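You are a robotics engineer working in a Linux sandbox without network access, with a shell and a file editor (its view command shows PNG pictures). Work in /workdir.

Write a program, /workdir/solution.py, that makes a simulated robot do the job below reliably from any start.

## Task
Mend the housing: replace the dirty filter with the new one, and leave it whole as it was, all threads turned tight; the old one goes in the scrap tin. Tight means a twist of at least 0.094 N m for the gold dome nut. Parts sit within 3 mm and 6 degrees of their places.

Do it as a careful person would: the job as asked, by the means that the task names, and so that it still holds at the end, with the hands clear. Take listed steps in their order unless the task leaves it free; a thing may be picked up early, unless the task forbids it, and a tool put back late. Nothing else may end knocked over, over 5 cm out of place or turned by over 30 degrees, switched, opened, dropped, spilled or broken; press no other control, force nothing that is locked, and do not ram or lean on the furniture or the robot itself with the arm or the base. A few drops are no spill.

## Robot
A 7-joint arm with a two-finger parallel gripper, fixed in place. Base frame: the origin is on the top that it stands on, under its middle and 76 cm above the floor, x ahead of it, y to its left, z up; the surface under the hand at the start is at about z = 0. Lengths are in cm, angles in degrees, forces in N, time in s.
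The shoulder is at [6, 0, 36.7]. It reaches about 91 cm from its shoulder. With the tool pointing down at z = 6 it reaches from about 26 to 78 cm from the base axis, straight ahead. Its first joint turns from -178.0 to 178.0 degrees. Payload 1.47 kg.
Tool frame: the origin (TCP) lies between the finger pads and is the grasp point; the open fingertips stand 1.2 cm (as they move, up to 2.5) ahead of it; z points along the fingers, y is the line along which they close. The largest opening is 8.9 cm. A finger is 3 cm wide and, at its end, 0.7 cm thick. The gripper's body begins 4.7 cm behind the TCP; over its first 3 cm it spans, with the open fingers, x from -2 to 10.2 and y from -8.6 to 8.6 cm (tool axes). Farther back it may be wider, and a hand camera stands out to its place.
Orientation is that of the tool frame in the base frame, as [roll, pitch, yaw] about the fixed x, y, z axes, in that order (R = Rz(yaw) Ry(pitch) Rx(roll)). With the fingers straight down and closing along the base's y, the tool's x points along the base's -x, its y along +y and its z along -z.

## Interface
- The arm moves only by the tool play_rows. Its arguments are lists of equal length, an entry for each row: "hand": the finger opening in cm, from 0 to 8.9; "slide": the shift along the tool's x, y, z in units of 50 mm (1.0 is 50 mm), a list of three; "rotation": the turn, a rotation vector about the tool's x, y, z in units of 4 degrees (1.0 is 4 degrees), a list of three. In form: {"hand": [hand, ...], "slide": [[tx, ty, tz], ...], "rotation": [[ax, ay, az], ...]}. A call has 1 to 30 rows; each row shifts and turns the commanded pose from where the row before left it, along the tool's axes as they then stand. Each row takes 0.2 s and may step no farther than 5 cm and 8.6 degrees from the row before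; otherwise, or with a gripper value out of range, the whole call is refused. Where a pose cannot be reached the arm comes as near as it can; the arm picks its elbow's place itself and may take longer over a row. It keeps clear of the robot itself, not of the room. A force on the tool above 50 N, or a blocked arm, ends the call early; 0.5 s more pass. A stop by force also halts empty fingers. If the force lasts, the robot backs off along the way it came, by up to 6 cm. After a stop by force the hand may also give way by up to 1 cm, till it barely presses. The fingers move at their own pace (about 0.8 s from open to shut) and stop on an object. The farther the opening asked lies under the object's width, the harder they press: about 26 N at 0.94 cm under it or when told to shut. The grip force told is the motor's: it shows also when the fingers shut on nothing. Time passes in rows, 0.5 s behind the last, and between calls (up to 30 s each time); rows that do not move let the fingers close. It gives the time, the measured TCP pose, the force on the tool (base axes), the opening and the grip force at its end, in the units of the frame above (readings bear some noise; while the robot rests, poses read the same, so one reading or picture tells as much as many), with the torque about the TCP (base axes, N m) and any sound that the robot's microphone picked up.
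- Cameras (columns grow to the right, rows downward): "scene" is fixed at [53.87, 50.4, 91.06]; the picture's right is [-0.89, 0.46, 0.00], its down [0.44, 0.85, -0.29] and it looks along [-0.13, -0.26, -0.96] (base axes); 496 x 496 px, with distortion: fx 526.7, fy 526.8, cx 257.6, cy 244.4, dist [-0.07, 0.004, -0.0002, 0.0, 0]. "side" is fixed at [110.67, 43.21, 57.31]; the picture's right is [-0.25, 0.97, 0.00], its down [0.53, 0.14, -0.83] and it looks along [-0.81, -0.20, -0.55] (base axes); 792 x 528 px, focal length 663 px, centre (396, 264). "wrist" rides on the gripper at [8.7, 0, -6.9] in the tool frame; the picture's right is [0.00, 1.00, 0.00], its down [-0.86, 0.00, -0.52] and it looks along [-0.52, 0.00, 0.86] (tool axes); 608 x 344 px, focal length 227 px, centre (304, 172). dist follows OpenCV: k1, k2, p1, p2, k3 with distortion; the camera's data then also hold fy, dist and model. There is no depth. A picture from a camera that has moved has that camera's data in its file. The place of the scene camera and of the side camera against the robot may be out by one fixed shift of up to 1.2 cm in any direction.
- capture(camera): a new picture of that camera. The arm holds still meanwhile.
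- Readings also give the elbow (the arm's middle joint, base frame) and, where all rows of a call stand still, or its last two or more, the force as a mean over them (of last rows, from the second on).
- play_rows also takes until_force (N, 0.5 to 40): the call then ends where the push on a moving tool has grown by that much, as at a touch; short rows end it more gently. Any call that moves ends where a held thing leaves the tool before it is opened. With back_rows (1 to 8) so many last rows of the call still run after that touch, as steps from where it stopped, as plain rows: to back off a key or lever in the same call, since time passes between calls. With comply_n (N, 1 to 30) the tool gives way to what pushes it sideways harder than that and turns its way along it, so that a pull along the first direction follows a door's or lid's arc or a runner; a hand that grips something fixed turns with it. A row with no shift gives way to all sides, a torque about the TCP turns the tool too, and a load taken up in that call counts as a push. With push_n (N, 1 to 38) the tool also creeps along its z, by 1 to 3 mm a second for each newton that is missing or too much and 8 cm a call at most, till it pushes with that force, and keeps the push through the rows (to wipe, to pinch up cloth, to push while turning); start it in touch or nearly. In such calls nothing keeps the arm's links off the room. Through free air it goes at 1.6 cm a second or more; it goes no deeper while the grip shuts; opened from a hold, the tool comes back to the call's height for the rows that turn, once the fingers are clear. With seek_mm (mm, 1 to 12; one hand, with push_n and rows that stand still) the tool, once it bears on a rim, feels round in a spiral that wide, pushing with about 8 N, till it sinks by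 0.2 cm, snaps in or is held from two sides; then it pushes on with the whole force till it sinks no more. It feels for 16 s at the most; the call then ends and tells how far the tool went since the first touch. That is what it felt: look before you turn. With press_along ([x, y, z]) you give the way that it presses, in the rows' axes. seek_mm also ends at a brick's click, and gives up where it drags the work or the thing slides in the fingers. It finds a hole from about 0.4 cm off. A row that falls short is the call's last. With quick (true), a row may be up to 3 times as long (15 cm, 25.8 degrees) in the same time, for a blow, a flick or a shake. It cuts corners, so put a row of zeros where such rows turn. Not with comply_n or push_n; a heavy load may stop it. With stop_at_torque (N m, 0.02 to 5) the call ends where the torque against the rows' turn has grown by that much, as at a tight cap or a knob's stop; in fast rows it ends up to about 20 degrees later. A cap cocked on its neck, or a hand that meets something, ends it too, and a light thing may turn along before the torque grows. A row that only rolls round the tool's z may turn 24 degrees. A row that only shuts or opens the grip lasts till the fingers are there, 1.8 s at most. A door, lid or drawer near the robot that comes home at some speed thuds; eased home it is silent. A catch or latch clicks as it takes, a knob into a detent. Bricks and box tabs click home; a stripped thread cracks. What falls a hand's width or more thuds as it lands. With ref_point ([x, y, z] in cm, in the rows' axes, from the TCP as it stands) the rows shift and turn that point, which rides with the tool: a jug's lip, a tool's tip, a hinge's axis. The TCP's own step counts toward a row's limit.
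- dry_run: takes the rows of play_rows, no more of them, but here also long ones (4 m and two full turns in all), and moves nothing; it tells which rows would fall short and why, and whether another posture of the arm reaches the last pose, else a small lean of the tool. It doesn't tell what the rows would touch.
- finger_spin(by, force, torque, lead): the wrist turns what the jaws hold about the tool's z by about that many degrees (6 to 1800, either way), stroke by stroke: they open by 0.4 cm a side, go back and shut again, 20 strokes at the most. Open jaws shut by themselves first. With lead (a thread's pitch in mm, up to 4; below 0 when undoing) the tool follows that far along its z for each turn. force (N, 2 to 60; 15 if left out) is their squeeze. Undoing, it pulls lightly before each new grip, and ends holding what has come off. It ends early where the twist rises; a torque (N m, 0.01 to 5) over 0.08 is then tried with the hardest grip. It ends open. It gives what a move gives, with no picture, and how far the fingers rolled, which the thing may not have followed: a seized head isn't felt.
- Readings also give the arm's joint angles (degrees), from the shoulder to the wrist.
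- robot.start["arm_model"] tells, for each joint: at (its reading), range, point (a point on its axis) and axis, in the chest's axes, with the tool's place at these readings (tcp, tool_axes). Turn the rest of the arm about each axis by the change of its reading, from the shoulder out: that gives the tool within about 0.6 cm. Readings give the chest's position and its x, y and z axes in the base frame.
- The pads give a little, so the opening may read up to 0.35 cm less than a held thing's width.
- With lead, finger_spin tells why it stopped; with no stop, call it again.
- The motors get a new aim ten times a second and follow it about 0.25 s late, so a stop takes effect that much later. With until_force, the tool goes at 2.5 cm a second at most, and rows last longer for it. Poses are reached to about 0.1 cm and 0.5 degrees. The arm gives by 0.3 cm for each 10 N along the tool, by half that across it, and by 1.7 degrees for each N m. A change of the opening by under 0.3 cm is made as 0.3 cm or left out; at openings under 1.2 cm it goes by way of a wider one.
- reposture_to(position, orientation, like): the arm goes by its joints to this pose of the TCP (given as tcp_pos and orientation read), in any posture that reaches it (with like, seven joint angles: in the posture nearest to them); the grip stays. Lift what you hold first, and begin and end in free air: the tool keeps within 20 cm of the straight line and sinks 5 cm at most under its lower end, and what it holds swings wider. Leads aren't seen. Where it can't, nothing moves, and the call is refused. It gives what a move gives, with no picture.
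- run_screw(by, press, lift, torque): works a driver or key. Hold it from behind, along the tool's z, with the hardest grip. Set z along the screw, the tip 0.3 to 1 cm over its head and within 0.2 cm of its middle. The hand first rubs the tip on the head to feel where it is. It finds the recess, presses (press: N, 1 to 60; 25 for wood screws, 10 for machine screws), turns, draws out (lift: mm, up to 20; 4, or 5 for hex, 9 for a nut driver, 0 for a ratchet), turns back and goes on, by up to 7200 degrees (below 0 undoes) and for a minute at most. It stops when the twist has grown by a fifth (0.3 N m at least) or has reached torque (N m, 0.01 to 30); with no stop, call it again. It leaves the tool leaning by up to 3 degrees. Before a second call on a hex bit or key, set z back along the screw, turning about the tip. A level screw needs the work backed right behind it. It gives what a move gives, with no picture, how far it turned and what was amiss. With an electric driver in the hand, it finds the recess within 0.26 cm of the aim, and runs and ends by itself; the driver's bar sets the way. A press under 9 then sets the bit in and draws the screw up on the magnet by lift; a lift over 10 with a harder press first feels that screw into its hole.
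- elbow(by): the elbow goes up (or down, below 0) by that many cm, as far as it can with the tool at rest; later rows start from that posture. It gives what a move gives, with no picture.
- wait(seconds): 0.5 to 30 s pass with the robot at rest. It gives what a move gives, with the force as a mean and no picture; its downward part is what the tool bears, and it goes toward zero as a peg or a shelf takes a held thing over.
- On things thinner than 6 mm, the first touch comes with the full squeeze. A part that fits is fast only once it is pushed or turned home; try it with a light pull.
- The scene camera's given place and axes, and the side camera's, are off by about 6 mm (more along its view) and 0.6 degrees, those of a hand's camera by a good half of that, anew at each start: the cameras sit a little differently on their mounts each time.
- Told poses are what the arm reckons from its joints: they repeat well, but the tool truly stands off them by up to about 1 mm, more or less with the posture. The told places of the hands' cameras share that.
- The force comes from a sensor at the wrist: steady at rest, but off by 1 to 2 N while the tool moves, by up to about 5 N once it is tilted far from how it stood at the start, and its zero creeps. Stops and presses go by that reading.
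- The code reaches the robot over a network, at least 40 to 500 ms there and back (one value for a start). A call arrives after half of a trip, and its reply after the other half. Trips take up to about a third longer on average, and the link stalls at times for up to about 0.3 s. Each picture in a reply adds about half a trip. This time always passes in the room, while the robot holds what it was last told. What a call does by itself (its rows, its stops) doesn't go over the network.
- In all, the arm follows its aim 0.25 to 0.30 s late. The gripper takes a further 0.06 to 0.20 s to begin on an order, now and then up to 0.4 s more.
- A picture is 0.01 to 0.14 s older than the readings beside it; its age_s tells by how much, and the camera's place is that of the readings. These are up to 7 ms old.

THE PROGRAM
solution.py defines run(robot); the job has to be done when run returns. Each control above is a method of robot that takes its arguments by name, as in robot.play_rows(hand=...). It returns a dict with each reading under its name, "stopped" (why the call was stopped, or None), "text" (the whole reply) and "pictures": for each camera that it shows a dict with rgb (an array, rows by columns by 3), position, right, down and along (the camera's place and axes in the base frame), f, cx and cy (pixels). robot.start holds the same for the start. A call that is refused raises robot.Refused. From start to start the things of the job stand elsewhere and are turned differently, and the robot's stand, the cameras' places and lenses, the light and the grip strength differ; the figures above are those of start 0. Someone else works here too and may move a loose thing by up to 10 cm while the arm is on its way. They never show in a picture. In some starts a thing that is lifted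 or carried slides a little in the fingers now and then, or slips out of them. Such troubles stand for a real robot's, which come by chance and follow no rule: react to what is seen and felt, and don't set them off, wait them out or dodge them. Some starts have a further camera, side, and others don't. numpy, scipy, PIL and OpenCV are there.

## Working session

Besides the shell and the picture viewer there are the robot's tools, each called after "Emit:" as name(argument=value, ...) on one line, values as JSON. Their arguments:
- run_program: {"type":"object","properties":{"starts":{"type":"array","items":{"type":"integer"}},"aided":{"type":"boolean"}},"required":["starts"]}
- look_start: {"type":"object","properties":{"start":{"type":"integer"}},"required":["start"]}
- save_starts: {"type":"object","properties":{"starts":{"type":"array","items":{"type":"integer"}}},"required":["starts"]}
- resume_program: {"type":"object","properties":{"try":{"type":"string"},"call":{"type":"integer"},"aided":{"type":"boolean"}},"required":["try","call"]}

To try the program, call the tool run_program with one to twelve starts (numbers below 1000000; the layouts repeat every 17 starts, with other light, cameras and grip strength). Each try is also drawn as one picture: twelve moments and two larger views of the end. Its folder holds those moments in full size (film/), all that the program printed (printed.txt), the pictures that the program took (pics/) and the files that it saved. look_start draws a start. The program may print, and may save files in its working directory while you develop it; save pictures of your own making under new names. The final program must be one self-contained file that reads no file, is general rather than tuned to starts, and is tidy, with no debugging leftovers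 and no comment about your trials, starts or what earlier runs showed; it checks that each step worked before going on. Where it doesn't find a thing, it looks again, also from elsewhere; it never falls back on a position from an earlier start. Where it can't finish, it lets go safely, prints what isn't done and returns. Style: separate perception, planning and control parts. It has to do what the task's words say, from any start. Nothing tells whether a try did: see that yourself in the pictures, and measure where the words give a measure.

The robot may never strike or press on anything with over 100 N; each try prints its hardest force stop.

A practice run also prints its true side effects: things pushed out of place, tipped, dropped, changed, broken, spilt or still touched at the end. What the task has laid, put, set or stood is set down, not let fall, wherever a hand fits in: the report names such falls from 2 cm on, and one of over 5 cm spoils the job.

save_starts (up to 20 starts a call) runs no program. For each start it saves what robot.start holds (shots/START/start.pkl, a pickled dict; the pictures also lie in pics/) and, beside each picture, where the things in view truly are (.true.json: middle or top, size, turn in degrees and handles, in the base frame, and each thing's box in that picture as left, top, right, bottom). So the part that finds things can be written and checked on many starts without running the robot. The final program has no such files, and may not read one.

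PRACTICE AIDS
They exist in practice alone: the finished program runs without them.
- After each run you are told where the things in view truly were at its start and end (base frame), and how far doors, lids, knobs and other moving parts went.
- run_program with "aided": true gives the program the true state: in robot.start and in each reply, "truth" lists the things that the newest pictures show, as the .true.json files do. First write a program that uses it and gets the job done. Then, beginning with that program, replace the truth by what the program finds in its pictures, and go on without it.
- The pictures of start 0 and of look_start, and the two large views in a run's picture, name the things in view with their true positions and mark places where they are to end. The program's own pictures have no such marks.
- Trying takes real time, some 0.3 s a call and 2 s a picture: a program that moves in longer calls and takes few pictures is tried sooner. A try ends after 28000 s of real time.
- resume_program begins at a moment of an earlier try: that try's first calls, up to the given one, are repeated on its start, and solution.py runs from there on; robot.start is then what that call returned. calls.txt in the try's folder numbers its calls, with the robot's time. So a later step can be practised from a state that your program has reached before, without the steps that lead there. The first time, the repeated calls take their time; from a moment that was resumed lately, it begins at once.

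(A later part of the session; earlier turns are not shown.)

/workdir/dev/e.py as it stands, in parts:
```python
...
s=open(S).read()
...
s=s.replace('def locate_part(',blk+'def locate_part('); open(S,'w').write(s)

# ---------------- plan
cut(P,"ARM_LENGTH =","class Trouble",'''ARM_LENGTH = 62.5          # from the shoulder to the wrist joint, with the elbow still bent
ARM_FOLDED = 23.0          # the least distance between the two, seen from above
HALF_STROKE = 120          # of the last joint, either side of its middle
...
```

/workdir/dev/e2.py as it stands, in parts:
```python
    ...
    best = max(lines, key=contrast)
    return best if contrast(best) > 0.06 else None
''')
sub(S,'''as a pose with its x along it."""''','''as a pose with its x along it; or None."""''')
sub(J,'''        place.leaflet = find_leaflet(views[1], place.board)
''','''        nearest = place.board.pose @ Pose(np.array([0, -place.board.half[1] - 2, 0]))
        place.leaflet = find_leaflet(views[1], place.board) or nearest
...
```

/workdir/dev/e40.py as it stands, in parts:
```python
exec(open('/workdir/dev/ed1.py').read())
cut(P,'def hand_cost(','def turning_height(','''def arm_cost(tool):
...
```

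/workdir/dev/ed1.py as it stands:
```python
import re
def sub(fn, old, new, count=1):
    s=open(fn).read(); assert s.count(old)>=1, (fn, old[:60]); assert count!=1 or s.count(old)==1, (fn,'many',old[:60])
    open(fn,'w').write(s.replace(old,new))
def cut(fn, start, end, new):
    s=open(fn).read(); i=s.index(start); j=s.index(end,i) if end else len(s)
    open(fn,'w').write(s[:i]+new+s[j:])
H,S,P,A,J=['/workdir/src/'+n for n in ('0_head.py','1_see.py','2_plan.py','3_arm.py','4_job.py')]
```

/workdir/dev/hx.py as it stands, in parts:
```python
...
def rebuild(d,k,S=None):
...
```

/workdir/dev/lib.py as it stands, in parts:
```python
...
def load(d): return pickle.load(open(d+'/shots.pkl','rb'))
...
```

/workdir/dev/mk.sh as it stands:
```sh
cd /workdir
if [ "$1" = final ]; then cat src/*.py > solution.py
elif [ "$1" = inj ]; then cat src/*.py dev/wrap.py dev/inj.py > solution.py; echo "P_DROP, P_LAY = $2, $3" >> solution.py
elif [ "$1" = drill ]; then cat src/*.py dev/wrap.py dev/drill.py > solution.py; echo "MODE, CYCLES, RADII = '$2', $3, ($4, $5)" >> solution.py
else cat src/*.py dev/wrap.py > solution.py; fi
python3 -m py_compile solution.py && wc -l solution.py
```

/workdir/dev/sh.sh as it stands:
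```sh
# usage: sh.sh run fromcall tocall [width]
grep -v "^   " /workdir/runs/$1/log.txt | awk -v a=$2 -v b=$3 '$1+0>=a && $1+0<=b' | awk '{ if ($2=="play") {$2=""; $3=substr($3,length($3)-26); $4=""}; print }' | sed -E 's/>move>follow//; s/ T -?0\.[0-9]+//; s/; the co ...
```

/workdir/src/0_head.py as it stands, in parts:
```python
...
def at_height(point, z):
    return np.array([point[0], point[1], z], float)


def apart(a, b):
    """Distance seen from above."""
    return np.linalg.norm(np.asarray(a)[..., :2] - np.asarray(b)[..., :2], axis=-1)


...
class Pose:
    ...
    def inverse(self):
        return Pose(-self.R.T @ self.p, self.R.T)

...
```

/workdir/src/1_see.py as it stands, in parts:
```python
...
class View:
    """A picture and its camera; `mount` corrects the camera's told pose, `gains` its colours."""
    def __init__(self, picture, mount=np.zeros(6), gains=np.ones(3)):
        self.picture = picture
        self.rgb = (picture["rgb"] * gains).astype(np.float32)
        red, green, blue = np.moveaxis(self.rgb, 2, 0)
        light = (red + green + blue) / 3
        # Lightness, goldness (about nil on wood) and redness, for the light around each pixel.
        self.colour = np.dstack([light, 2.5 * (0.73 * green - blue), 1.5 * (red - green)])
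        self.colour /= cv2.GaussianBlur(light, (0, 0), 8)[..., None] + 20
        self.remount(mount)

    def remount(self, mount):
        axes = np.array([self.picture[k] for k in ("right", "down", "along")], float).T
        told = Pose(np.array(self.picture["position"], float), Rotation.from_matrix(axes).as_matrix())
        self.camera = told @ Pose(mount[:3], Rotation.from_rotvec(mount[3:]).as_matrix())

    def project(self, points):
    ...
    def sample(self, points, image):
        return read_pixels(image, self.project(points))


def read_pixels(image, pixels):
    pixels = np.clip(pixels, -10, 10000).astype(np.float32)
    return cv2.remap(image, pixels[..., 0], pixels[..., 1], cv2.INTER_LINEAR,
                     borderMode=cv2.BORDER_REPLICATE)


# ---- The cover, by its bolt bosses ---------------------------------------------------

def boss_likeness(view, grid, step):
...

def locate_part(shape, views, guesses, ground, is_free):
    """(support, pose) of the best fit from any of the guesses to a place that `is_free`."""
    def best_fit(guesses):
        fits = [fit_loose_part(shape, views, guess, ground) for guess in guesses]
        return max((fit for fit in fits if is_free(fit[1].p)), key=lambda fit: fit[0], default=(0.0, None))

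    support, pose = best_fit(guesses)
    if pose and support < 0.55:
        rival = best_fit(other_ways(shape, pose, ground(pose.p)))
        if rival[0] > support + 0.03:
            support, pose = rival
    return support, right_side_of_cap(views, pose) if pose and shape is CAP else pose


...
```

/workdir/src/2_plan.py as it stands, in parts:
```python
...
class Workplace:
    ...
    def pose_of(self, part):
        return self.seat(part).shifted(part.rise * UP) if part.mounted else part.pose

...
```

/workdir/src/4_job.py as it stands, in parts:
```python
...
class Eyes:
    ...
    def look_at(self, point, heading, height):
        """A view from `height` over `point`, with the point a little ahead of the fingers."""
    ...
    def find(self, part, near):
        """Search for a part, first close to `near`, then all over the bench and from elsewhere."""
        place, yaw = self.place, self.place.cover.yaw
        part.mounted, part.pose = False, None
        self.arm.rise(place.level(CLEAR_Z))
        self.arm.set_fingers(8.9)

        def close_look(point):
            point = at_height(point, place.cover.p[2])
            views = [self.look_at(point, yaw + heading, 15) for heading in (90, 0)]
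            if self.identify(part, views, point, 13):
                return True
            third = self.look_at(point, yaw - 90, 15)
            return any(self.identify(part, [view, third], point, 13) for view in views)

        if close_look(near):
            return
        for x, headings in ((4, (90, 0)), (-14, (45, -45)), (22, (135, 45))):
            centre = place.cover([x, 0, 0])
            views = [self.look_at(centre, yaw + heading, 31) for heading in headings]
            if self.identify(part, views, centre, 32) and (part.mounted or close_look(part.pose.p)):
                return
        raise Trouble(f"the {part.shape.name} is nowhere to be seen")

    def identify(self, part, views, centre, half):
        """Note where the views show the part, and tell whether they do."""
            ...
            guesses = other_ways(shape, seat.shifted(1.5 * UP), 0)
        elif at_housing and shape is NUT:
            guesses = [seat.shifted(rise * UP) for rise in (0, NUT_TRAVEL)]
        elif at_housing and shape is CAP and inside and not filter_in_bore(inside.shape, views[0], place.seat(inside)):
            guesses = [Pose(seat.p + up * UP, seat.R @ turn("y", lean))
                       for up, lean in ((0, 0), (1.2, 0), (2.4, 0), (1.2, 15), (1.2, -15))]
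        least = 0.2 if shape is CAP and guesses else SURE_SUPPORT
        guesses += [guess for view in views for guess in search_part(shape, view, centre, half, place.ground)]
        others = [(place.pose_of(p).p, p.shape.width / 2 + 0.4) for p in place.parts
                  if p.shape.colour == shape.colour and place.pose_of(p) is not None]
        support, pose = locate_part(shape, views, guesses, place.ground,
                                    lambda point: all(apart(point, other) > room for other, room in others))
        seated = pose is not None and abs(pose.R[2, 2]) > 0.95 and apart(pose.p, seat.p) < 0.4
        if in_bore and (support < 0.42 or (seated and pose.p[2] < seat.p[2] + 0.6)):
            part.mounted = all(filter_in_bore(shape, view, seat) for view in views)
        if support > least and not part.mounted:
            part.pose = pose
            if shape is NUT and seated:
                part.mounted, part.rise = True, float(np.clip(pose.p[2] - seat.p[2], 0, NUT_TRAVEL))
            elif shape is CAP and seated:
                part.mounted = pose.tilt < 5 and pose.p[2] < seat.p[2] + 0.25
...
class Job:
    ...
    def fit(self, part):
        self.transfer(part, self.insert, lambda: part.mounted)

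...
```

View /workdir/v/a.png

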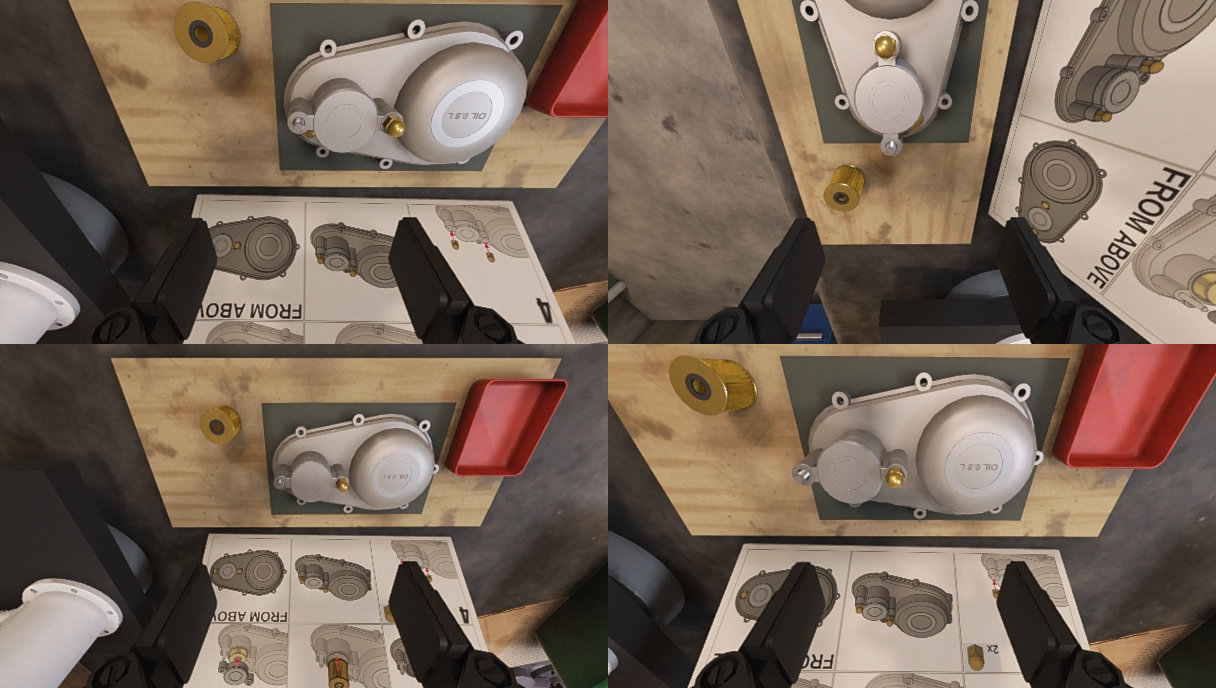

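```bash
cd /workdir && for r in 032_start1 032_start4; do echo == $r; grep -v "^   " runs/$r/log.txt | grep -n "recover>withdraw>set_f\|recover>withdraw>move" | cut -c1-60 | head -20; done; grep -v "^   " runs/032_start1/log.txt | awk '$1>270 && $1<345' | grep -v dry | awk '{ if ($2=="play") {$2=""; $3=substr($3,length($3)-32); $4=""}; print }' | sed -E 's/>move>follow//; s/ T -?0\.[0-9]+//; s/PIC ([0-9]+) .*cap [^;]*;/PIC \1/; s/ ; cover.*//; s/, /,/g' | cut -c1-190
```

```text
== 032_start1
115:115 play transfer>recover>withdraw>move_z>move>follow 18
116:116 play _drill>transfer>recover>withdraw>move>follow 18
192:192 play transfer>recover>withdraw>move_z>move>follow 32
193:193 play _drill>transfer>recover>withdraw>move>follow 32
309:309 play _drill>transfer>recover>withdraw>move>follow 55
310:310 play _drill>transfer>recover>withdraw>move>follow 55
311:311 play _drill>transfer>recover>withdraw>move>follow 55
385:385 play transfer>recover>withdraw>move_z>move>follow 68
386:386 play _drill>transfer>recover>withdraw>move>follow 68
432:432 play transfer>recover>withdraw>move_z>move>follow 76
433:433 play _drill>transfer>recover>withdraw>move>follow 76
== 032_start4
109:109 play transfer>recover>withdraw>move_z>move>follow 19
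110:110 play _drill>transfer>recover>withdraw>move>follow 19
132:132 play _drill>transfer>recover>withdraw>set_fingers 23
133:133 play transfer>recover>withdraw>move_z>move>follow 23
134:134 play _drill>transfer>recover>withdraw>move>follow 23
209:209 play transfer>recover>withdraw>move_z>move>follow 37
210:210 play _drill>transfer>recover>withdraw>move>follow 37
231:231 play transfer>recover>withdraw>move_z>move>follow 41
232:232 play _drill>transfer>recover>withdraw>move>follow 42
256:256 play transfer>recover>withdraw>move_z>move>follow 46
257:257 play _drill>transfer>recover>withdraw>move>follow 47
332:332 play transfer>recover>withdraw>move_z>move>follow 61
333:333 play _drill>transfer>recover>withdraw>move>follow 61
447:447 play transfer>recover>withdraw>move_z>move>follow 84
448:448 play _drill>transfer>recover>withdraw>move>follow 85
271  ke>come_near>approach  [45.32,22.51,9.56] [-171.0,-0.2,61.8] F [-0.6,0.3,-0.1] w 2.29 g0 J [36,25,-8,127,19,35,-50]
272  ke>reach_round>settle  [45.31,22.48,9.46] [-171.0,-0.2,61.8] F [-0.4,0.3,-0.1] w 2.29 g0 J [36,25,-8,127,20,35,-50]
273  >reach_round>approach  [44.87,22.84,5.75] [-171.0,-0.2,61.8] F [-0.7,0.3,0.8] w 2.29 g0 J [35,30,-6,127,22,30,-52] stopped in row 9: the force on the tool changed by as much as was aske
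274  ll>transfer>take>grip>set_fingers  [44.86,22.75,5.74] [-171.0,-0.2,61.8] F [-0.7,0.2,-0.2] w 1.48 g27 J [34,30,-6,127,22,30,-52]
275  >transfer>take>move_z  [44.8,22.73,6.53] [-171.0,-0.2,61.8] F [-0.6,0.0,-0.5] w 1.48 g28 J [35,29,-6,127,21,31,-51]
277  range>park>carry>rise  [44.78,22.72,9.47] [-171.0,-0.3,61.8] F [-0.8,0.2,-0.4] w 1.48 g28 J [36,24,-7,128,19,34,-49]
278  >rearrange>park>carry  [44.86,22.76,9.46] [-179.8,-0.2,61.5] F [-0.4,0.3,-0.7] w 1.48 g28 J [43,23,-12,133,11,25,-40]
279  nsfer>rearrange>park>carry>follow  [42.15,28.94,4.87] [-179.8,-0.2,60.0] F [-0.3,0.4,-0.3] w 1.48 g28 J [48,32,-8,128,13,21,-31]
280  >park>set_down>settle  [42.2,29.03,4.96] [-179.9,12.3,60.0] F [-0.4,0.1,-0.2] w 1.48 g28 J [54,36,-14,117,7,39,-24]
281  >park>set_down>move_z  [42.13,28.98,4.0] [-179.9,12.3,60.0] F [-0.7,-0.1,0.4] w 1.48 g28 J [53,38,-13,117,7,38,-24] stopped in row 6: the force on the tool changed by as much as was ask
282  >park>let_go>withdraw>set_fingers  [42.14,28.98,4.0] [-179.9,12.3,60.0] F [-0.6,0.0,0.0] w 2.29 g0 J [53,38,-13,117,7,38,-24]
283  >park>let_go>withdraw  [42.14,28.98,4.0] [-179.9,12.3,60.0] F [-0.4,0.0,0.0] w 2.29 g0 J [53,38,-13,117,7,38,-24]
284  >park>let_go>withdraw  [42.1,28.94,7.0] [-179.9,12.3,60.0] F [-0.8,0.1,-0.5] w 2.29 g0 J [54,33,-14,118,6,41,-23]
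285  >park>let_go>withdraw  [42.09,29.0,13.67] [-179.9,-0.2,60.0] F [-0.5,0.0,0.0] w 2.29 g0 J [52,18,-13,130,8,33,-27]
286  ansfer>rearrange>find>set_fingers  [42.09,29.0,13.63] [-179.8,-0.1,60.0] F [-0.6,0.2,-0.1] w 8.87 g0 J [52,18,-13,130,8,33,-27]
287  k>look_at>travel>rise  [42.18,28.92,17.71] [-179.9,-0.2,60.0] F [-0.7,0.2,-0.5] w 8.87 g0 J [52,12,-14,129,5,39,-25]
288  e_look>look_at>travel  [41.51,26.75,17.66] [-180.0,-0.2,90.0] F [-0.6,0.4,-0.2] w 8.87 g0 J [48,9,-11,133,3,37,-55]
289 PIC 34 nut [41.1,27.5,1.9] y-16 t113 ; nut [37.5,19.0,8.2] y180 t0
290  e_look>look_at>travel  [40.42,27.79,17.65] [-179.9,-0.1,0.0] F [-0.6,0.2,-0.2] w 8.87 g0 J [59,9,-20,134,5,37,35]
291 PIC 35 nut [41.1,27.5,1.9] y-16 t113 ; nut [37.5,19.0,8.2] y180 t0
292  eck_bench>travel>rise  [40.45,27.74,25.64] [-179.9,-0.1,0.1] F [-0.6,0.2,-0.3] w 8.87 g0 J [59,0,-20,130,0,51,39]
293  er>check_bench>travel  [40.16,21.07,25.67] [180.0,-0.2,90.0] F [-0.1,0.6,0.2] w 8.87 g0 J [56,-8,-24,138,-4,50,-55]
294 PIC 36 nut [41.1,27.5,1.9] y-16 t113 ; nut [37.5,19.0,8.2] y180 t0
296  ansfer>take>come_near>set_fingers  [40.15,21.02,25.63] [180.0,-0.2,89.9] F [-0.4,0.2,0.0] w 2.23 g0 J [56,-8,-24,138,-4,50,-55]
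297  take>come_near>travel  [41.39,28.08,25.66] [-179.9,0.1,62.1] F [-1.0,-0.1,0.1] w 2.23 g0 J [58,2,-20,127,1,51,-24]
298  take>come_near>travel  [41.48,28.06,13.68] [-179.9,0.0,62.2] F [-0.2,0.2,0.2] w 2.23 g0 J [60,17,-21,132,12,32,-32]
299  ke>come_near>approach  [41.38,28.18,8.07] [-179.9,0.0,62.2] F [-0.6,0.2,0.0] w 2.23 g0 J [56,26,-16,132,17,24,-36]
300  ke>reach_round>settle  [41.37,28.17,7.84] [-179.9,0.0,62.2] F [-0.4,-0.1,0.2] w 2.23 g0 J [56,26,-16,132,17,24,-36]
301  >reach_round>approach  [41.47,28.1,3.94] [-179.9,-0.1,62.3] F [-0.6,-0.1,0.2] w 2.23 g0 J [54,33,-13,130,22,19,-40]
302  ll>transfer>take>grip>set_fingers  [41.46,28.1,3.93] [-179.9,-0.1,62.3] F [-0.8,-0.2,0.2] w 1.48 g28 J [54,33,-13,130,22,19,-40]
303  >transfer>take>move_z  [41.41,28.12,4.73] [-179.9,-0.1,62.2] F [-0.6,0.1,0.0] w 1.48 g28 J [54,31,-14,130,21,20,-39]
305  range>park>carry>rise  [41.42,28.11,4.94] [-179.9,0.0,62.2] F [-0.6,0.0,-0.1] w 1.48 g28 J [55,31,-14,130,21,20,-39]
306  nsfer>rearrange>park>carry>follow  [41.5,29.23,5.01] [-179.8,0.2,-54.9] F [-0.6,-0.1,-0.2] w 1.28 g28 J [78,38,-35,126,48,29,60]
307  nsfer>rearrange>park>carry>follow  [41.48,29.41,5.28] [-179.8,0.1,-89.8] F [-0.5,-0.1,-0.1] w 1.28 g28 J [84,41,-41,126,52,32,93]
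308  >park>set_down>settle  [41.46,29.5,5.24] [179.9,-15.8,-89.8] F [-0.3,0.5,-0.1] w 0.0 g22 J [92,51,-49,116,38,46,110] stopped in row 5: the held thing left the tool; the commanded pose i
309  sfer>recover>withdraw  [41.48,30.32,8.17] [179.9,-15.8,-89.8] F [-0.5,0.3,-0.2] w 0.0 g23 J [94,48,-52,116,35,49,112]
310  sfer>recover>withdraw  [41.45,30.29,11.13] [179.9,-15.8,-89.8] F [-0.5,0.0,-0.1] w 0.0 g23 J [97,45,-56,117,32,52,113]
311  sfer>recover>withdraw  [41.45,30.29,13.65] [-179.8,-0.1,-89.9] F [-0.8,-0.2,-0.2] w 0.0 g23 J [96,32,-55,127,40,41,102]
312  eck_bench>travel>rise  [41.42,30.32,25.75] [179.9,0.0,-89.9] F [-1.0,-0.1,-0.1] w 0.0 g23 J [115,18,-78,123,22,55,114]
313  er>check_bench>travel  [40.07,20.98,25.7] [179.9,0.2,90.2] F [-0.7,0.0,0.0] w 0.0 g23 J [113,-36,-75,135,-40,62,-28]
314 repo drill>transfer>recover>check_bench>square_up 567.3 [40.1,21.01,25.6] [179.8,0.3,90.1] F [-0.5,0.2,0.0] w 0.0 g23 J [32,-8,0,138,0,50,-58] 
315 PIC 37 nut [41.9,31.3,1.9] y84 t90 ; nut [37.5,19.0,8.2] y180 t0
316  transfer>recover>find>set_fingers  [40.08,21.01,25.68] [179.8,-0.1,90.2] F [-0.5,0.2,-0.1] w 8.84 g0 J [32,-8,0,138,0,50,-58]
317  e_look>look_at>travel  [41.48,28.47,25.76] [-179.6,0.0,90.0] F [-0.6,0.0,-0.1] w 8.84 g0 J [35,2,4,126,0,52,-52]
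318  e_look>look_at>travel  [41.44,28.52,17.76] [-179.5,-0.1,90.0] F [-0.5,0.0,-0.1] w 8.84 g0 J [35,11,4,131,-1,39,-51]
319 PIC 38 nut [41.9,31.3,1.9] y84 t90 ; nut [37.5,19.0,8.2] y180 t0
320  e_look>look_at>travel  [40.37,29.58,17.81] [-179.8,0.1,-0.3] F [-0.8,0.1,0.0] w 8.84 g0 J [44,10,-3,131,1,38,40]
321 PIC 39 nut [41.9,31.3,1.9] y84 t90 ; nut [37.5,19.0,8.2] y180 t0
322  eck_bench>travel>rise  [40.44,29.47,25.83] [-179.8,0.0,-0.2] F [-0.3,0.1,0.1] w 8.84 g0 J [43,2,-3,127,0,51,40]
323  er>check_bench>travel  [40.15,21.12,25.74] [-179.8,-0.4,89.8] F [-0.7,0.1,-0.1] w 8.84 g0 J [40,-8,-8,138,-1,50,-58]
324 PIC 40 nut [41.9,31.3,1.9] y84 t90 ; nut [37.5,19.0,8.2] y180 t0
326  ansfer>take>come_near>set_fingers  [40.14,21.15,25.74] [-179.8,-0.4,89.8] F [-0.7,0.1,0.0] w 2.32 g0 J [40,-8,-8,138,-1,50,-58]
327  take>come_near>travel  [41.98,31.65,25.81] [179.9,0.3,-91.2] F [-0.9,-0.2,0.1] w 2.32 g0 J [40,6,1,121,0,52,132]
328  take>come_near>travel  [41.9,31.77,13.84] [179.8,0.3,-91.0] F [-0.7,0.0,0.3] w 2.32 g0 J [46,20,-4,126,3,34,130]
329  ke>come_near>approach  [41.88,31.76,7.89] [179.8,0.3,-91.0] F [-1.2,-0.1,-0.1] w 2.32 g0 J [45,28,-3,126,4,26,129]
330  ke>reach_round>settle  [41.93,31.8,7.78] [179.9,0.3,-91.0] F [-0.8,0.0,0.1] w 2.32 g0 J [45,28,-3,126,4,26,129]
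331  er>take>reach_round>settle>follow  [41.92,31.75,7.76] [179.9,0.3,-91.0] F [-0.8,-0.1,0.1] w 2.32 g0 J [45,28,-3,126,4,26,129]
332  >reach_round>approach  [41.89,31.81,3.76] [179.8,0.3,-91.0] F [-1.0,0.0,0.1] w 2.32 g0 J [45,35,-3,125,5,20,128]
333  ll>transfer>take>grip>set_fingers  [41.89,31.68,3.74] [179.9,0.3,-91.0] F [-1.0,0.2,0.1] w 1.48 g29 J [44,35,-3,125,5,20,128]
334  >transfer>take>move_z  [41.9,31.74,4.61] [179.9,0.4,-91.0] F [-0.7,0.0,-0.3] w 1.48 g28 J [45,33,-3,125,5,21,128]
336  range>park>carry>rise  [41.87,31.69,4.98] [179.8,0.3,-91.0] F [-0.7,-0.2,-0.1] w 1.48 g28 J [45,33,-3,125,5,22,128]
337  nsfer>rearrange>park>carry>follow  [41.42,29.71,5.36] [179.8,0.3,-89.9] F [-1.0,0.0,-0.4] w 1.48 g28 J [43,30,-3,129,5,21,126]
338  >park>set_down>settle  [41.44,29.75,5.4] [179.6,-61.3,-89.6] F [-0.9,-0.1,-0.1] w 1.48 g28 J [68,69,-19,71,-15,94,148]
339  range>park>set_down>settle>follow  [41.44,29.7,5.29] [179.5,-61.2,-89.5] F [-0.7,0.3,0.1] w 1.48 g28 J [68,69,-19,71,-15,94,148]
340  >park>set_down>move_z  [41.46,29.67,3.72] [179.5,-61.2,-89.5] F [-0.8,-0.4,0.8] w 1.48 g28 J [68,71,-19,70,-14,93,149] stopped in row 9: the force on the tool changed by as much as was 
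341  >park>let_go>withdraw>set_fingers  [41.46,29.67,3.72] [179.5,-61.2,-89.5] F [-0.9,-0.2,0.3] w 2.29 g0 J [68,71,-19,70,-14,93,149]
342  >park>let_go>withdraw  [41.46,29.67,3.72] [179.5,-61.2,-89.5] F [-0.8,-0.3,0.3] w 2.29 g0 J [68,71,-19,70,-14,93,149]
343  >park>let_go>withdraw  [41.42,29.72,6.72] [179.5,-61.2,-89.5] F [-0.6,-0.3,-0.3] w 2.29 g0 J [69,67,-20,73,-15,94,148]
344  >park>let_go>withdraw  [41.49,29.72,13.65] [179.8,0.5,-90.0] F [-0.8,-1.0,-0.3] w 2.29 g0 J [51,18,-11,130,7,32,124]
```

```bash
cd /workdir && cat > dev/e41.py <<'EOF'
exec(open('/workdir/dev/ed1.py').read())
sub(S,'''        self.picture = picture
        self.rgb''','''        self.picture, self.gains = picture, gains
        self.rgb''')
sub(S,'''        self.camera = told @ Pose(mount[:3], Rotation.from_rotvec(mount[3:]).as_matrix())
''','''        self.mount, self.camera = mount, told @ Pose(mount[:3], Rotation.from_rotvec(mount[3:]).as_matrix())
''')
sub(S,'''        return read_pixels(image, self.project(points))

''','''        return read_pixels(image, self.project(points))

    def without(self, things):
        """This view with things painted over in grey; each is given by its corner points."""
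        rgb, grey = self.picture["rgb"].copy(), (110, 110, 110)
        for corners in things:
            hull = cv2.convexHull(np.rint(self.project(corners)).clip(-5000, 5000).astype(np.int32))
            cv2.polylines(cv2.fillConvexPoly(rgb, hull, grey), [hull], True, grey, 4)
        return View({**self.picture, "rgb": rgb}, self.mount, self.gains)

''')
sub(J,'''            point = at_height(point, place.cover.p[2])
            views = [self.look_at(point, yaw + heading, 15) for heading in (90, 0)]
            if self.identify(part, views, point, 13):
                return True
            third = self.look_at(point, yaw - 90, 15)
            return any(self.identify(part, [view, third], point, 13) for view in views)
''','''            point = at_height(point, place.cover.p[2])
            view = cache(lambda heading: self.look_at(point, yaw + heading, 15))
            return any(self.identify(part, [view(first), view(second)], point, 13)
                       for first, second in ((90, 0), (0, -90), (-90, -45), (90, 140)))
''')
sub(J,'''        part.mounted, part.pose = False, None
        inside = next''','''        part.mounted, part.pose = False, None
        alike = [(p.shape, place.pose_of(p)) for p in place.parts if p.shape.colour == shape.colour]
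        views = [view.without(pose(other.corners) for other, pose in alike if pose) for view in views]
        inside = next''')
sub(J,'''        others = [(place.pose_of(p).p, p.shape.width / 2 + 0.4) for p in place.parts
                  if p.shape.colour == shape.colour and place.pose_of(p) is not None]
        support, pose = locate_part(shape, views, guesses, place.ground,
                                    lambda point: all(apart(point, other) > room for other, room in others))
''','''        support, pose = locate_part(shape, views, guesses, place.ground,
                                    lambda point: place.leaflet.inverse()(point)[1] > -1.5)
''')
sub(S,'''def locate_part(shape, views, guesses, ground, is_free):
    """(support, pose) of the best fit from any of the guesses to a place that `is_free`."""''','''def locate_part(shape, views, guesses, ground, is_likely):
    """(support, pose) of the best fit from any of the guesses to a place that `is_likely`."""''')
sub(S,'if is_free(fit[1].p))','if is_likely(fit[1].p))')
sub(S,'''else None



def find_leaflet''','''else None


def find_leaflet''')
EOF
python3 dev/e41.py && sh dev/mk.sh && cat > dev/t32.py <<'EOF'
exec(open('/workdir/dev/hx.py').read())
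import time
job,S,V=rebuild('runs/032_start2',48); pl=job.place
a,b=job.nuts; a.mounted=False; a.pose=None; b.mounted=True; b.pose=None
_lp=locate_part
def locate_part(*a):
    r=_lp(*a); print('  ',round(r[0],2), r[1] and pl.cover.inverse()(r[1].p).round(1), r[1] and round(r[1].tilt)); return r
for i,j in [(48,49),(51,52)]:
    t0=time.time(); print(job.eyes.identify(a,[V(i),V(j)],pl.cover([-3,-1,0]),13), round(time.time()-t0,1))
EOF
python3 dev/t32.py
```

```text
1883 solution.py
   0.18 [-5.3 -1.  -0.5] 0
False 2.3
   0.2 [-3.7  1.5  4.3] 12
False 2.4
```

```bash
cd /workdir && cat > dev/e42.py <<'EOF'
exec(open('/workdir/dev/ed1.py').read())
sub(J,'''        alike = [(p.shape, place.pose_of(p)) for p in place.parts if p.shape.colour == shape.colour]
        views = [view.without(pose(other.corners) for other, pose in alike if pose) for view in views]
''','''        alike = [place.pose_of(other)(other.shape.corners) for other in place.parts
                 if other.shape.colour == shape.colour and place.pose_of(other)]
        views = [view.without(alike) for view in views]
''')
sub(J,'''        support, pose = locate_part(shape, views, guesses, place.ground,
                                    lambda point: place.leaflet.inverse()(point)[1] > -1.5)
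''','''
        def is_likely(point):       # neither a picture on the leaflet nor a part that is known
            return (place.leaflet.inverse()(point)[1] > -1.5
                    and all(apart(point, corners.mean(0)) > 1.1 for corners in alike))

        support, pose = locate_part(shape, views, guesses, place.ground, is_likely)
''')
EOF
python3 dev/e42.py && python3 dev/t32.py && sh dev/mk.sh drill cap 3 0.5 5.0
```

```text
   0.18 [-5.3 -1.  -0.5] 0
False 2.7
   0.2 [-3.7  1.5  4.3] 12
False 2.8
1933 solution.py
```

Emit:
run_program(starts=[1,2,4,5], aided=true)

```text
start 1: the program ran to its end; ended at 503 s after 247 calls; force stops 0; side effects: none; picture: runs/033_start1/film.png
truly, at the start (base frame, cm): new filter middle [28.2, 21.6, 3.2], turned -158.0 degrees; filter housing cap middle [41.2, 19.0, 6.6], turned 180.0 degrees; gold dome nut middle [44.8, 19.0, 8.2], turned 180.0 degrees; gold dome nut middle [37.6, 19.0, 8.2], turned 180.0 degrees; scrap top [64.3, 24.0, 1.6], turned 180.0 degrees; filter parts board middle [44.0, 20.0, 0.7], turned 180.0 degrees; engine side cover middle [47.4, 19.0, 4.9], turned 180.0 degrees; filter leaflet middle [44.0, -4.0, 13.3], turned 180.0 degrees
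truly, at the end (base frame, cm): new filter middle [28.2, 21.6, 3.2], turned -158.0 degrees; filter housing cap middle [41.4, 22.9, 5.6], turned -97.0 degrees; gold dome nut middle [61.1, 13.5, 2.0], turned -90.0 degrees; gold dome nut middle [32.3, 25.2, 2.0], turned -60.0 degrees; dirty filter middle [41.1, 19.0, 5.0], turned 180.0 degrees; scrap top [64.4, 24.0, 1.6], turned 180.0 degrees; scrap tin middle [64.4, 24.0, 2.7], turned 180.0 degrees; engine side cover middle [47.3, 19.1, 4.9], turned 180.0 degrees; filter parts board middle [44.0, 20.0, 0.7], turned 180.0 degrees; filter leaflet middle [44.0, -4.0, 13.3], turned 180.0 degrees
truly, parts that move: main bearing ring turns from 0 (shut) to 360 (open) degrees: 0 at the start, 0 to 0 on the way, 0 at the end; connecting rod turns from 0 (shut) to 360 (open) degrees: 0 at the start, 0 to 0 on the way, 0 at the end
#0 call 217 drop from [1.5 0.6 8.8] -> ['[0.9 0.8 5.8] t16']
Beginning again, as -.
FAILED the cap is nowhere to be seen

start 2: the program ran to its end; ended at 1112 s after 563 calls; force stops 0; side effects: none; picture: runs/033_start2/film.png
truly, at the start (base frame, cm): new filter middle [30.3, 24.8, 3.2], turned -52.0 degrees; filter housing cap middle [41.2, 19.0, 6.6], turned 180.0 degrees; gold dome nut middle [44.8, 19.0, 8.2], turned 180.0 degrees; gold dome nut middle [37.6, 19.0, 8.2], turned 180.0 degrees; scrap top [64.3, 24.0, 1.6], turned 180.0 degrees; engine side cover middle [47.4, 19.0, 4.9], turned 180.0 degrees; filter leaflet middle [44.7, -3.4, 13.3], turned 179.0 degrees; filter parts board middle [44.0, 20.0, 0.7], turned 180.0 degrees; scrap tin middle [64.3, 24.0, 2.7], turned 180.0 degrees
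truly, at the end (base frame, cm): new filter middle [30.3, 24.8, 3.2], turned -52.0 degrees; filter housing cap middle [23.0, 26.5, 2.0], turned 135.0 degrees; gold dome nut middle [41.2, 27.9, 2.0], turned 0.0 degrees; gold dome nut middle [26.8, 20.0, 2.0], turned -60.0 degrees; dirty filter middle [41.0, 19.0, 5.0], turned 180.0 degrees; scrap top [64.3, 24.0, 1.6], turned 180.0 degrees; filter parts board middle [44.0, 20.0, 0.7], turned 180.0 degrees; engine side cover middle [47.2, 19.0, 4.9], turned 180.0 degrees; filter leaflet middle [44.7, -3.4, 13.3], turned 179.0 degrees
truly, parts that move: connecting rod turns from 0 (shut) to 360 (open) degrees: 0 at the start, 0 to 0 on the way, 0 at the end
#0 call 217 drop from [-1.4 -1.7  8.8] -> ['[-0.9 -8.7 -0.5] t175']
Beginning again, as -.
   hold cap at [-0.9 -8.8 -0.7] t180 awk46 c0 w5.2 h92 r-0 p0 
Beginning again, as the arm fell short (out of reach).
   hold cap at [-19.7  -2.4  -0.7] t180 awk50 c10 w5.2 h-1 r0 p0 
   hold cap at [-18.    7.5  -0.7] t180 awk45 c0 w5.2 h-0 r0 p0 
   hold cap at [-18.1   7.5  -0.7] t180 awk45 c0 w5.2 h-0 r0 p0 
   hold cap at [-18.    7.6  -0.7] t180 awk45 c0 w5.2 h-0 r0 p0 
   hold cap at [-18.    7.4  -0.7] t180 awk45 c0 w5.2 h-0 r0 p0 
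Beginning again, as the cap slipped out of the fingers.
   hold cap at [-18.    7.5  -0.7] t180 awk45 c0 w5.2 h0 r0 p0 
   hold cap at [-18.    7.5  -0.7] t180 awk45 c0 w5.2 h-0 r0 p0 
   hold cap at [-18.    7.5  -0.7] t180 awk45 c0 w5.2 h-0 r0 p0 
   hold cap at [-18.    7.5  -0.7] t180 awk45 c0 w5.2 h-0 r0 p0 
   hold cap at [-17.9   7.6  -0.7] t180 awk45 c0 w5.2 h-0 r0 p0 
   hold cap at [-18.    7.5  -0.7] t180 awk45 c0 w5.2 h-0 r0 p0 
   hold cap at [-18.    7.5  -0.7] t180 awk45 c0 w5.2 h-0 r0 p0 
FAILED the cap is not in its place after 14 attempts

start 4: the program ran to its end; ended at 539 s after 249 calls; force stops 0; side effects: none; picture: runs/033_start4/film.png
truly, at the start (base frame, cm): new filter middle [33.0, 25.4, 3.2], turned -91.0 degrees; filter housing cap middle [41.2, 19.0, 6.6], turned 180.0 degrees; gold dome nut middle [44.8, 19.0, 8.2], turned 180.0 degrees; gold dome nut middle [37.6, 19.0, 8.2], turned 180.0 degrees; scrap top [64.3, 24.0, 1.6], turned 180.0 degrees; filter leaflet middle [44.0, -4.0, 13.3], turned 180.0 degrees; engine side cover middle [47.4, 19.0, 4.9], turned 180.0 degrees; filter parts board middle [44.0, 20.0, 0.7], turned 180.0 degrees; scrap tin middle [64.3, 24.0, 2.7], turned 180.0 degrees
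truly, at the end (base frame, cm): new filter middle [33.0, 25.4, 3.2], turned -91.0 degrees; filter housing cap middle [44.9, 19.6, 6.6], turned 130.0 degrees; gold dome nut middle [40.1, 27.7, 2.0], turned -29.0 degrees; gold dome nut middle [27.2, 25.1, 2.0], turned -60.0 degrees; dirty filter middle [41.1, 18.7, 5.0], turned -179.0 degrees; scrap top [64.3, 24.0, 1.6], turned 180.0 degrees; scrap tin middle [64.3, 24.0, 2.7], turned 180.0 degrees; engine side cover middle [47.3, 18.8, 4.9], turned -179.0 degrees; filter parts board middle [44.0, 20.0, 0.7], turned 180.0 degrees; filter leaflet middle [44.0, -4.0, 13.3], turned 180.0 degrees
#0 call 219 drop from [1.8 0.3 8.8] -> ['[3.9 0.8 3.9] t62']
Beginning again, as -.
FAILED the cap is nowhere to be seen

start 5: the program ran to its end; ended at 1115 s after 563 calls; force stops 0; side effects: none; picture: runs/033_start5/film.png
truly, at the start (base frame, cm): new filter middle [31.2, 11.2, 3.2], turned 100.0 degrees; filter housing cap middle [41.2, 19.0, 6.6], turned 180.0 degrees; gold dome nut middle [44.8, 19.0, 8.2], turned 180.0 degrees; gold dome nut middle [37.6, 19.0, 8.2], turned 180.0 degrees; scrap top [64.3, 24.0, 1.6], turned 180.0 degrees; filter leaflet middle [44.0, -4.0, 13.3], turned 180.0 degrees; main bearing ring middle [47.6, -28.2, 12.6], turned to 0.0 degrees (shut 0.0, open 360.0); crankshaft middle [47.6, -28.2, 12.3], turned 180.0 degrees; connecting rod middle [43.9, -29.1, 9.1], turned to 0.0 degrees (shut 0.0, open 360.0); flywheel rotor middle [47.6, -28.2, 2.6], turned 180.0 degrees; cylinder head middle [64.3, -26.7, 4.6], turned 177.0 degrees; engine side cover middle [47.4, 19.0, 4.9], turned 180.0 degrees; clutch bolt middle [41.4, -38.1, 4.4], turned -170.0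 degrees; clutch bolt middle [37.8, -38.7, 4.4], turned -170.0 degrees; worn clutch spring middle [41.4, -38.1, 2.9], turned -170.0 degrees; crumpled paper wrapper middle [56.3, -35.1, 1.2], its own corners [[59.1, -33.4, 1.6], [53.5, -33.1, 0.6], [53.5, -36.6, 0.9], [58.7, -37.0, 2.2]], 66% lying open
truly, at the end (base frame, cm): new filter middle [31.2, 11.2, 3.2], turned 100.0 degrees; filter housing cap middle [30.7, 23.9, 2.0], turned 112.0 degrees; gold dome nut middle [41.3, 27.8, 2.0], turned 0.0 degrees; gold dome nut middle [34.6, 27.9, 2.0], turned 30.0 degrees; dirty filter middle [41.0, 18.8, 5.0], turned -177.0 degrees; scrap top [64.3, 24.0, 1.6], turned 180.0 degrees; filter parts board middle [44.0, 20.0, 0.7], turned 180.0 degrees; engine side cover middle [47.2, 18.9, 4.9], turned -180.0 degrees; filter leaflet middle [44.0, -4.0, 13.3], turned 180.0 degrees; scrap tin middle [64.3, 24.0, 2.7], turned 180.0 degrees
truly, parts that move: main bearing ring turns from 0 (shut) to 360 (open) degrees: 0 at the start, 0 to 0 on the way, 0 at the end; connecting rod turns from 0 (shut) to 360 (open) degrees: 0 at the start, 0 to 0 on the way, 0 at the end; lifter bearing ring turns from 0 (shut) to 360 (open) degrees: 0 at the start, 0 to 0 on the way, 0 at the end
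#0 call 221 drop from [ 0.5 -2.1  8.8] -> ['[ 0.1 -9.1 -0.5] t175']
Beginning again, as -.
   hold cap at [-0.1 -9.2 -0.7] t180 awk50 c21 w5.2 h49 r-0 p0 
   hold cap at [-10.1   3.7  -0.7] t180 awk45 c1 w5.2 h105 r-0 p0 
   hold cap at [-10.2   5.   -0.7] t180 awk46 c1 w5.2 h45 r-0 p0 
   hold cap at [-10.1   5.1  -0.7] t180 awk45 c1 w5.2 h83 r-0 p0 
   hold cap at [-10.2   5.1  -0.7] t180 awk45 c1 w5.2 h90 r-0 p0 
   hold cap at [-10.1   5.1  -0.7] t180 awk45 c1 w5.2 h90 r-0 p0 
   hold cap at [-10.1   5.1  -0.7] t180 awk45 c1 w5.2 h90 r-0 p0 
   hold cap at [-10.2   5.1  -0.7] t180 awk45 c1 w5.2 h90 r-0 p0 
   hold cap at [-10.1   5.1  -0.7] t180 awk45 c1 w5.2 h90 r-0 p0 
   hold cap at [-10.1   5.1  -0.7] t180 awk45 c1 w5.2 h90 r-0 p0 
   hold cap at [-10.1   5.1  -0.7] t180 awk45 c1 w5.2 h90 r-0 p0 
   hold cap at [-10.1   5.1  -0.7] t180 awk45 c1 w5.2 h90 r-0 p0 
   hold cap at [-10.2   5.1  -0.7] t180 awk45 c1 w5.2 h90 r-0 p0 
FAILED the cap is not in its place after 14 attempts
```

```bash
cd /workdir && for r in 1 4; do grep -n "PIC\|INJ\|fit cap" runs/033_start$r/log.txt | cut -d: -f2- | sed -n '/INJ 0/,$p' | sed -E 's/new [^;]*;//; s/; nut.*//' | cut -c1-130 | grep -v "fit cap 2 0.[01] \|fit cap 2 0.0\|fit cap 2 0.1[0-4]" | head -24; done; python3 - <<'EOF'
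import pickle,numpy as np,cv2
rows=[]
for r in (1,4):
    S=pickle.load(open(f'runs/033_start{r}/shots.pkl','rb'))
    k=[i for i,s in enumerate(S) if 'recover' in s['tag'] and 'close_look' in s['tag'] or 'lambda' in s['tag']]
    k=[i for i,s in enumerate(S) if 'recover' in s['tag']][1:5]; print(k)
    rows.append(np.hstack([cv2.resize(S[i]['pictures']['wrist']['rgb'][30:220,200:400],None,fx=2,fy=2,interpolation=cv2.INTER_CUBIC) for i in k]))
cv2.imwrite('v/a.png',np.vstack(rows)[...,::-1])
EOF
```

```text
INJ 0
222 PIC 15 _drill>transfer>recover>check_bench>look  cap [41.4, 22.9, 5.6] y-97 t55 
226 PIC 16 cover>find>close_look><genexpr>>look_at>look  cap [41.4, 22.9, 5.6] y-97 t55 
228 PIC 17 cover>find>close_look><genexpr>>look_at>look  cap [41.4, 22.9, 5.6] y-97 t55 
   fit cap 2 0.18 [40.41 22.17  2.43] y 71.3 t 6.0 from [39.87 22.75  3.59]
   fit cap 2 0.25 [43.5  13.86  1.94] y 166.8 t 17.7 from [43.47 13.75  2.17]
   fit cap 2 0.2 [43.52 13.8   2.17] y 167.8 t 0.0 from [43.5  13.86  2.17]
   fit cap 2 0.15 [45.89 21.7   2.66] y 75.9 t 14.4 from [46.47 21.55  3.59]
   fit cap 2 0.24 [43.5  13.98  2.15] y 165.1 t 18.5 from [43.5  13.86  2.44]
   fit cap 2 0.2 [43.51 13.8   2.17] y 167.8 t 0.0 from [43.5  13.98  2.17]
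   fit cap 2 0.23 [43.48 13.75  1.81] y 165.4 t 9.6 from [43.5  13.86  2.44]
   fit cap 2 0.2 [43.52 13.8   2.17] y 167.8 t 0.0 from [43.48 13.75  2.17]
   fit cap 2 0.25 [43.43 13.88  2.09] y 173.2 t 17.5 from [43.5  13.86  2.44]
   fit cap 2 0.2 [43.51 13.8   2.17] y 167.8 t 0.0 from [43.43 13.88  2.17]
   fit cap 2 0.25 [43.43 13.95  2.09] y 173.1 t 22.6 from [43.5  13.86  2.44]
   fit cap 2 0.19 [43.48 13.27  2.64] y 167.9 t 61.6 from [43.5  13.86  2.44]
   fit cap 2 0.22 [43.16 13.24  2.66] y 152.9 t 58.6 from [43.5  13.86  2.44]
230 PIC 18 cover>find>close_look><genexpr>>look_at>look  cap [41.4, 22.9, 5.6] y-97 t55 
   fit cap 2 0.22 [43.53 13.76  1.93] y 167.5 t 5.1 from [43.47 13.75  2.17]
   fit cap 2 0.2 [43.53 13.69  2.17] y 166.6 t 0.0 from [43.53 13.76  2.17]
   fit cap 2 0.16 [46.27 21.73  2.9 ] y 78.0 t 16.5 from [46.47 21.55  3.59]
   fit cap 2 0.16 [45.51 16.39  3.04] y 107.1 t 18.5 from [45.27 16.45  3.59]
   fit cap 2 0.22 [43.35 13.66  1.51] y 165.6 t 8.2 from [43.53 13.69  2.67]
   fit cap 2 0.21 [43.42 13.25  2.02] y 166.7 t 29.7 from [43.53 13.69  2.67]
INJ 0
224 PIC 15 _drill>transfer>recover>check_bench>look  cap [44.9, 19.6, 6.6] y130 t62 
228 PIC 16 cover>find>close_look><genexpr>>look_at>look  cap [44.9, 19.6, 6.6] y130 t62 
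230 PIC 17 cover>find>close_look><genexpr>>look_at>look  cap [44.9, 19.6, 6.6] y130 t62 
   fit cap 2 0.15 [44.86 18.81  8.86] y 165.2 t 14.2 from [44.68 18.98  9.06]
   fit cap 2 0.2 [43.09 24.04  1.77] y 12.8 t 8.7 from [43.18 24.38  2.16]
   fit cap 2 0.15 [43.24 24.03  2.16] y 12.1 t 0.0 from [43.09 24.04  2.16]
   fit cap 2 0.2 [43.09 24.04  1.77] y 12.8 t 8.5 from [43.48 24.08  2.16]
   fit cap 2 0.15 [43.25 24.03  2.16] y 12.1 t 0.0 from [43.09 24.04  2.16]
   fit cap 2 0.16 [43.39 23.93  2.22] y 13.6 t 20.6 from [43.24 24.03  2.66]
   fit cap 2 0.16 [43.42 24.19  2.16] y 14.2 t 0.0 from [43.39 23.93  2.16]
   fit cap 2 0.18 [43.14 23.89  1.9 ] y 11.6 t 23.5 from [43.24 24.03  2.66]
   fit cap 2 0.16 [43.42 24.2   2.16] y 14.2 t 0.0 from [43.24 24.1   2.16]
   fit cap 2 0.16 [43.42 24.2   2.16] y 14.2 t 0.0 from [43.17 24.47  2.16]
   fit cap 2 0.17 [43.35 24.62  1.97] y 13.6 t 29.3 from [43.24 24.03  2.66]
232 PIC 18 cover>find>close_look><genexpr>>look_at>look  cap [44.9, 19.6, 6.6] y130 t62 
   fit cap 2 0.24 [43.42 24.15  1.78] y 12.7 t 13.8 from [43.48 24.08  2.16]
   fit cap 2 0.2 [43.43 24.06  2.16] y 12.9 t 0.0 from [43.42 24.15  2.16]
   fit cap 2 0.23 [43.11 24.09  1.73] y 11.1 t 11.4 from [43.18 24.08  2.16]
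   fit cap 2 0.2 [43.43 24.06  2.16] y 12.9 t 0.0 from [43.11 24.09  2.16]
   fit cap 2 0.22 [43.67 13.48  2.09] y -10.6 t 16.6 from [44.08 13.58  3.58]
   fit cap 2 0.19 [43.66 13.27  2.16] y -11.7 t 0.0 from [43.67 13.48  2.16]
   fit cap 2 0.23 [43.36 24.05  1.96] y 16.6 t 12.7 from [43.43 24.06  2.66]
   fit cap 2 0.2 [43.43 24.06  2.16] y 12.9 t 0.0 from [43.36 24.05  2.16]
[21, 22, 23, 24]
[21, 22, 23, 24]
```

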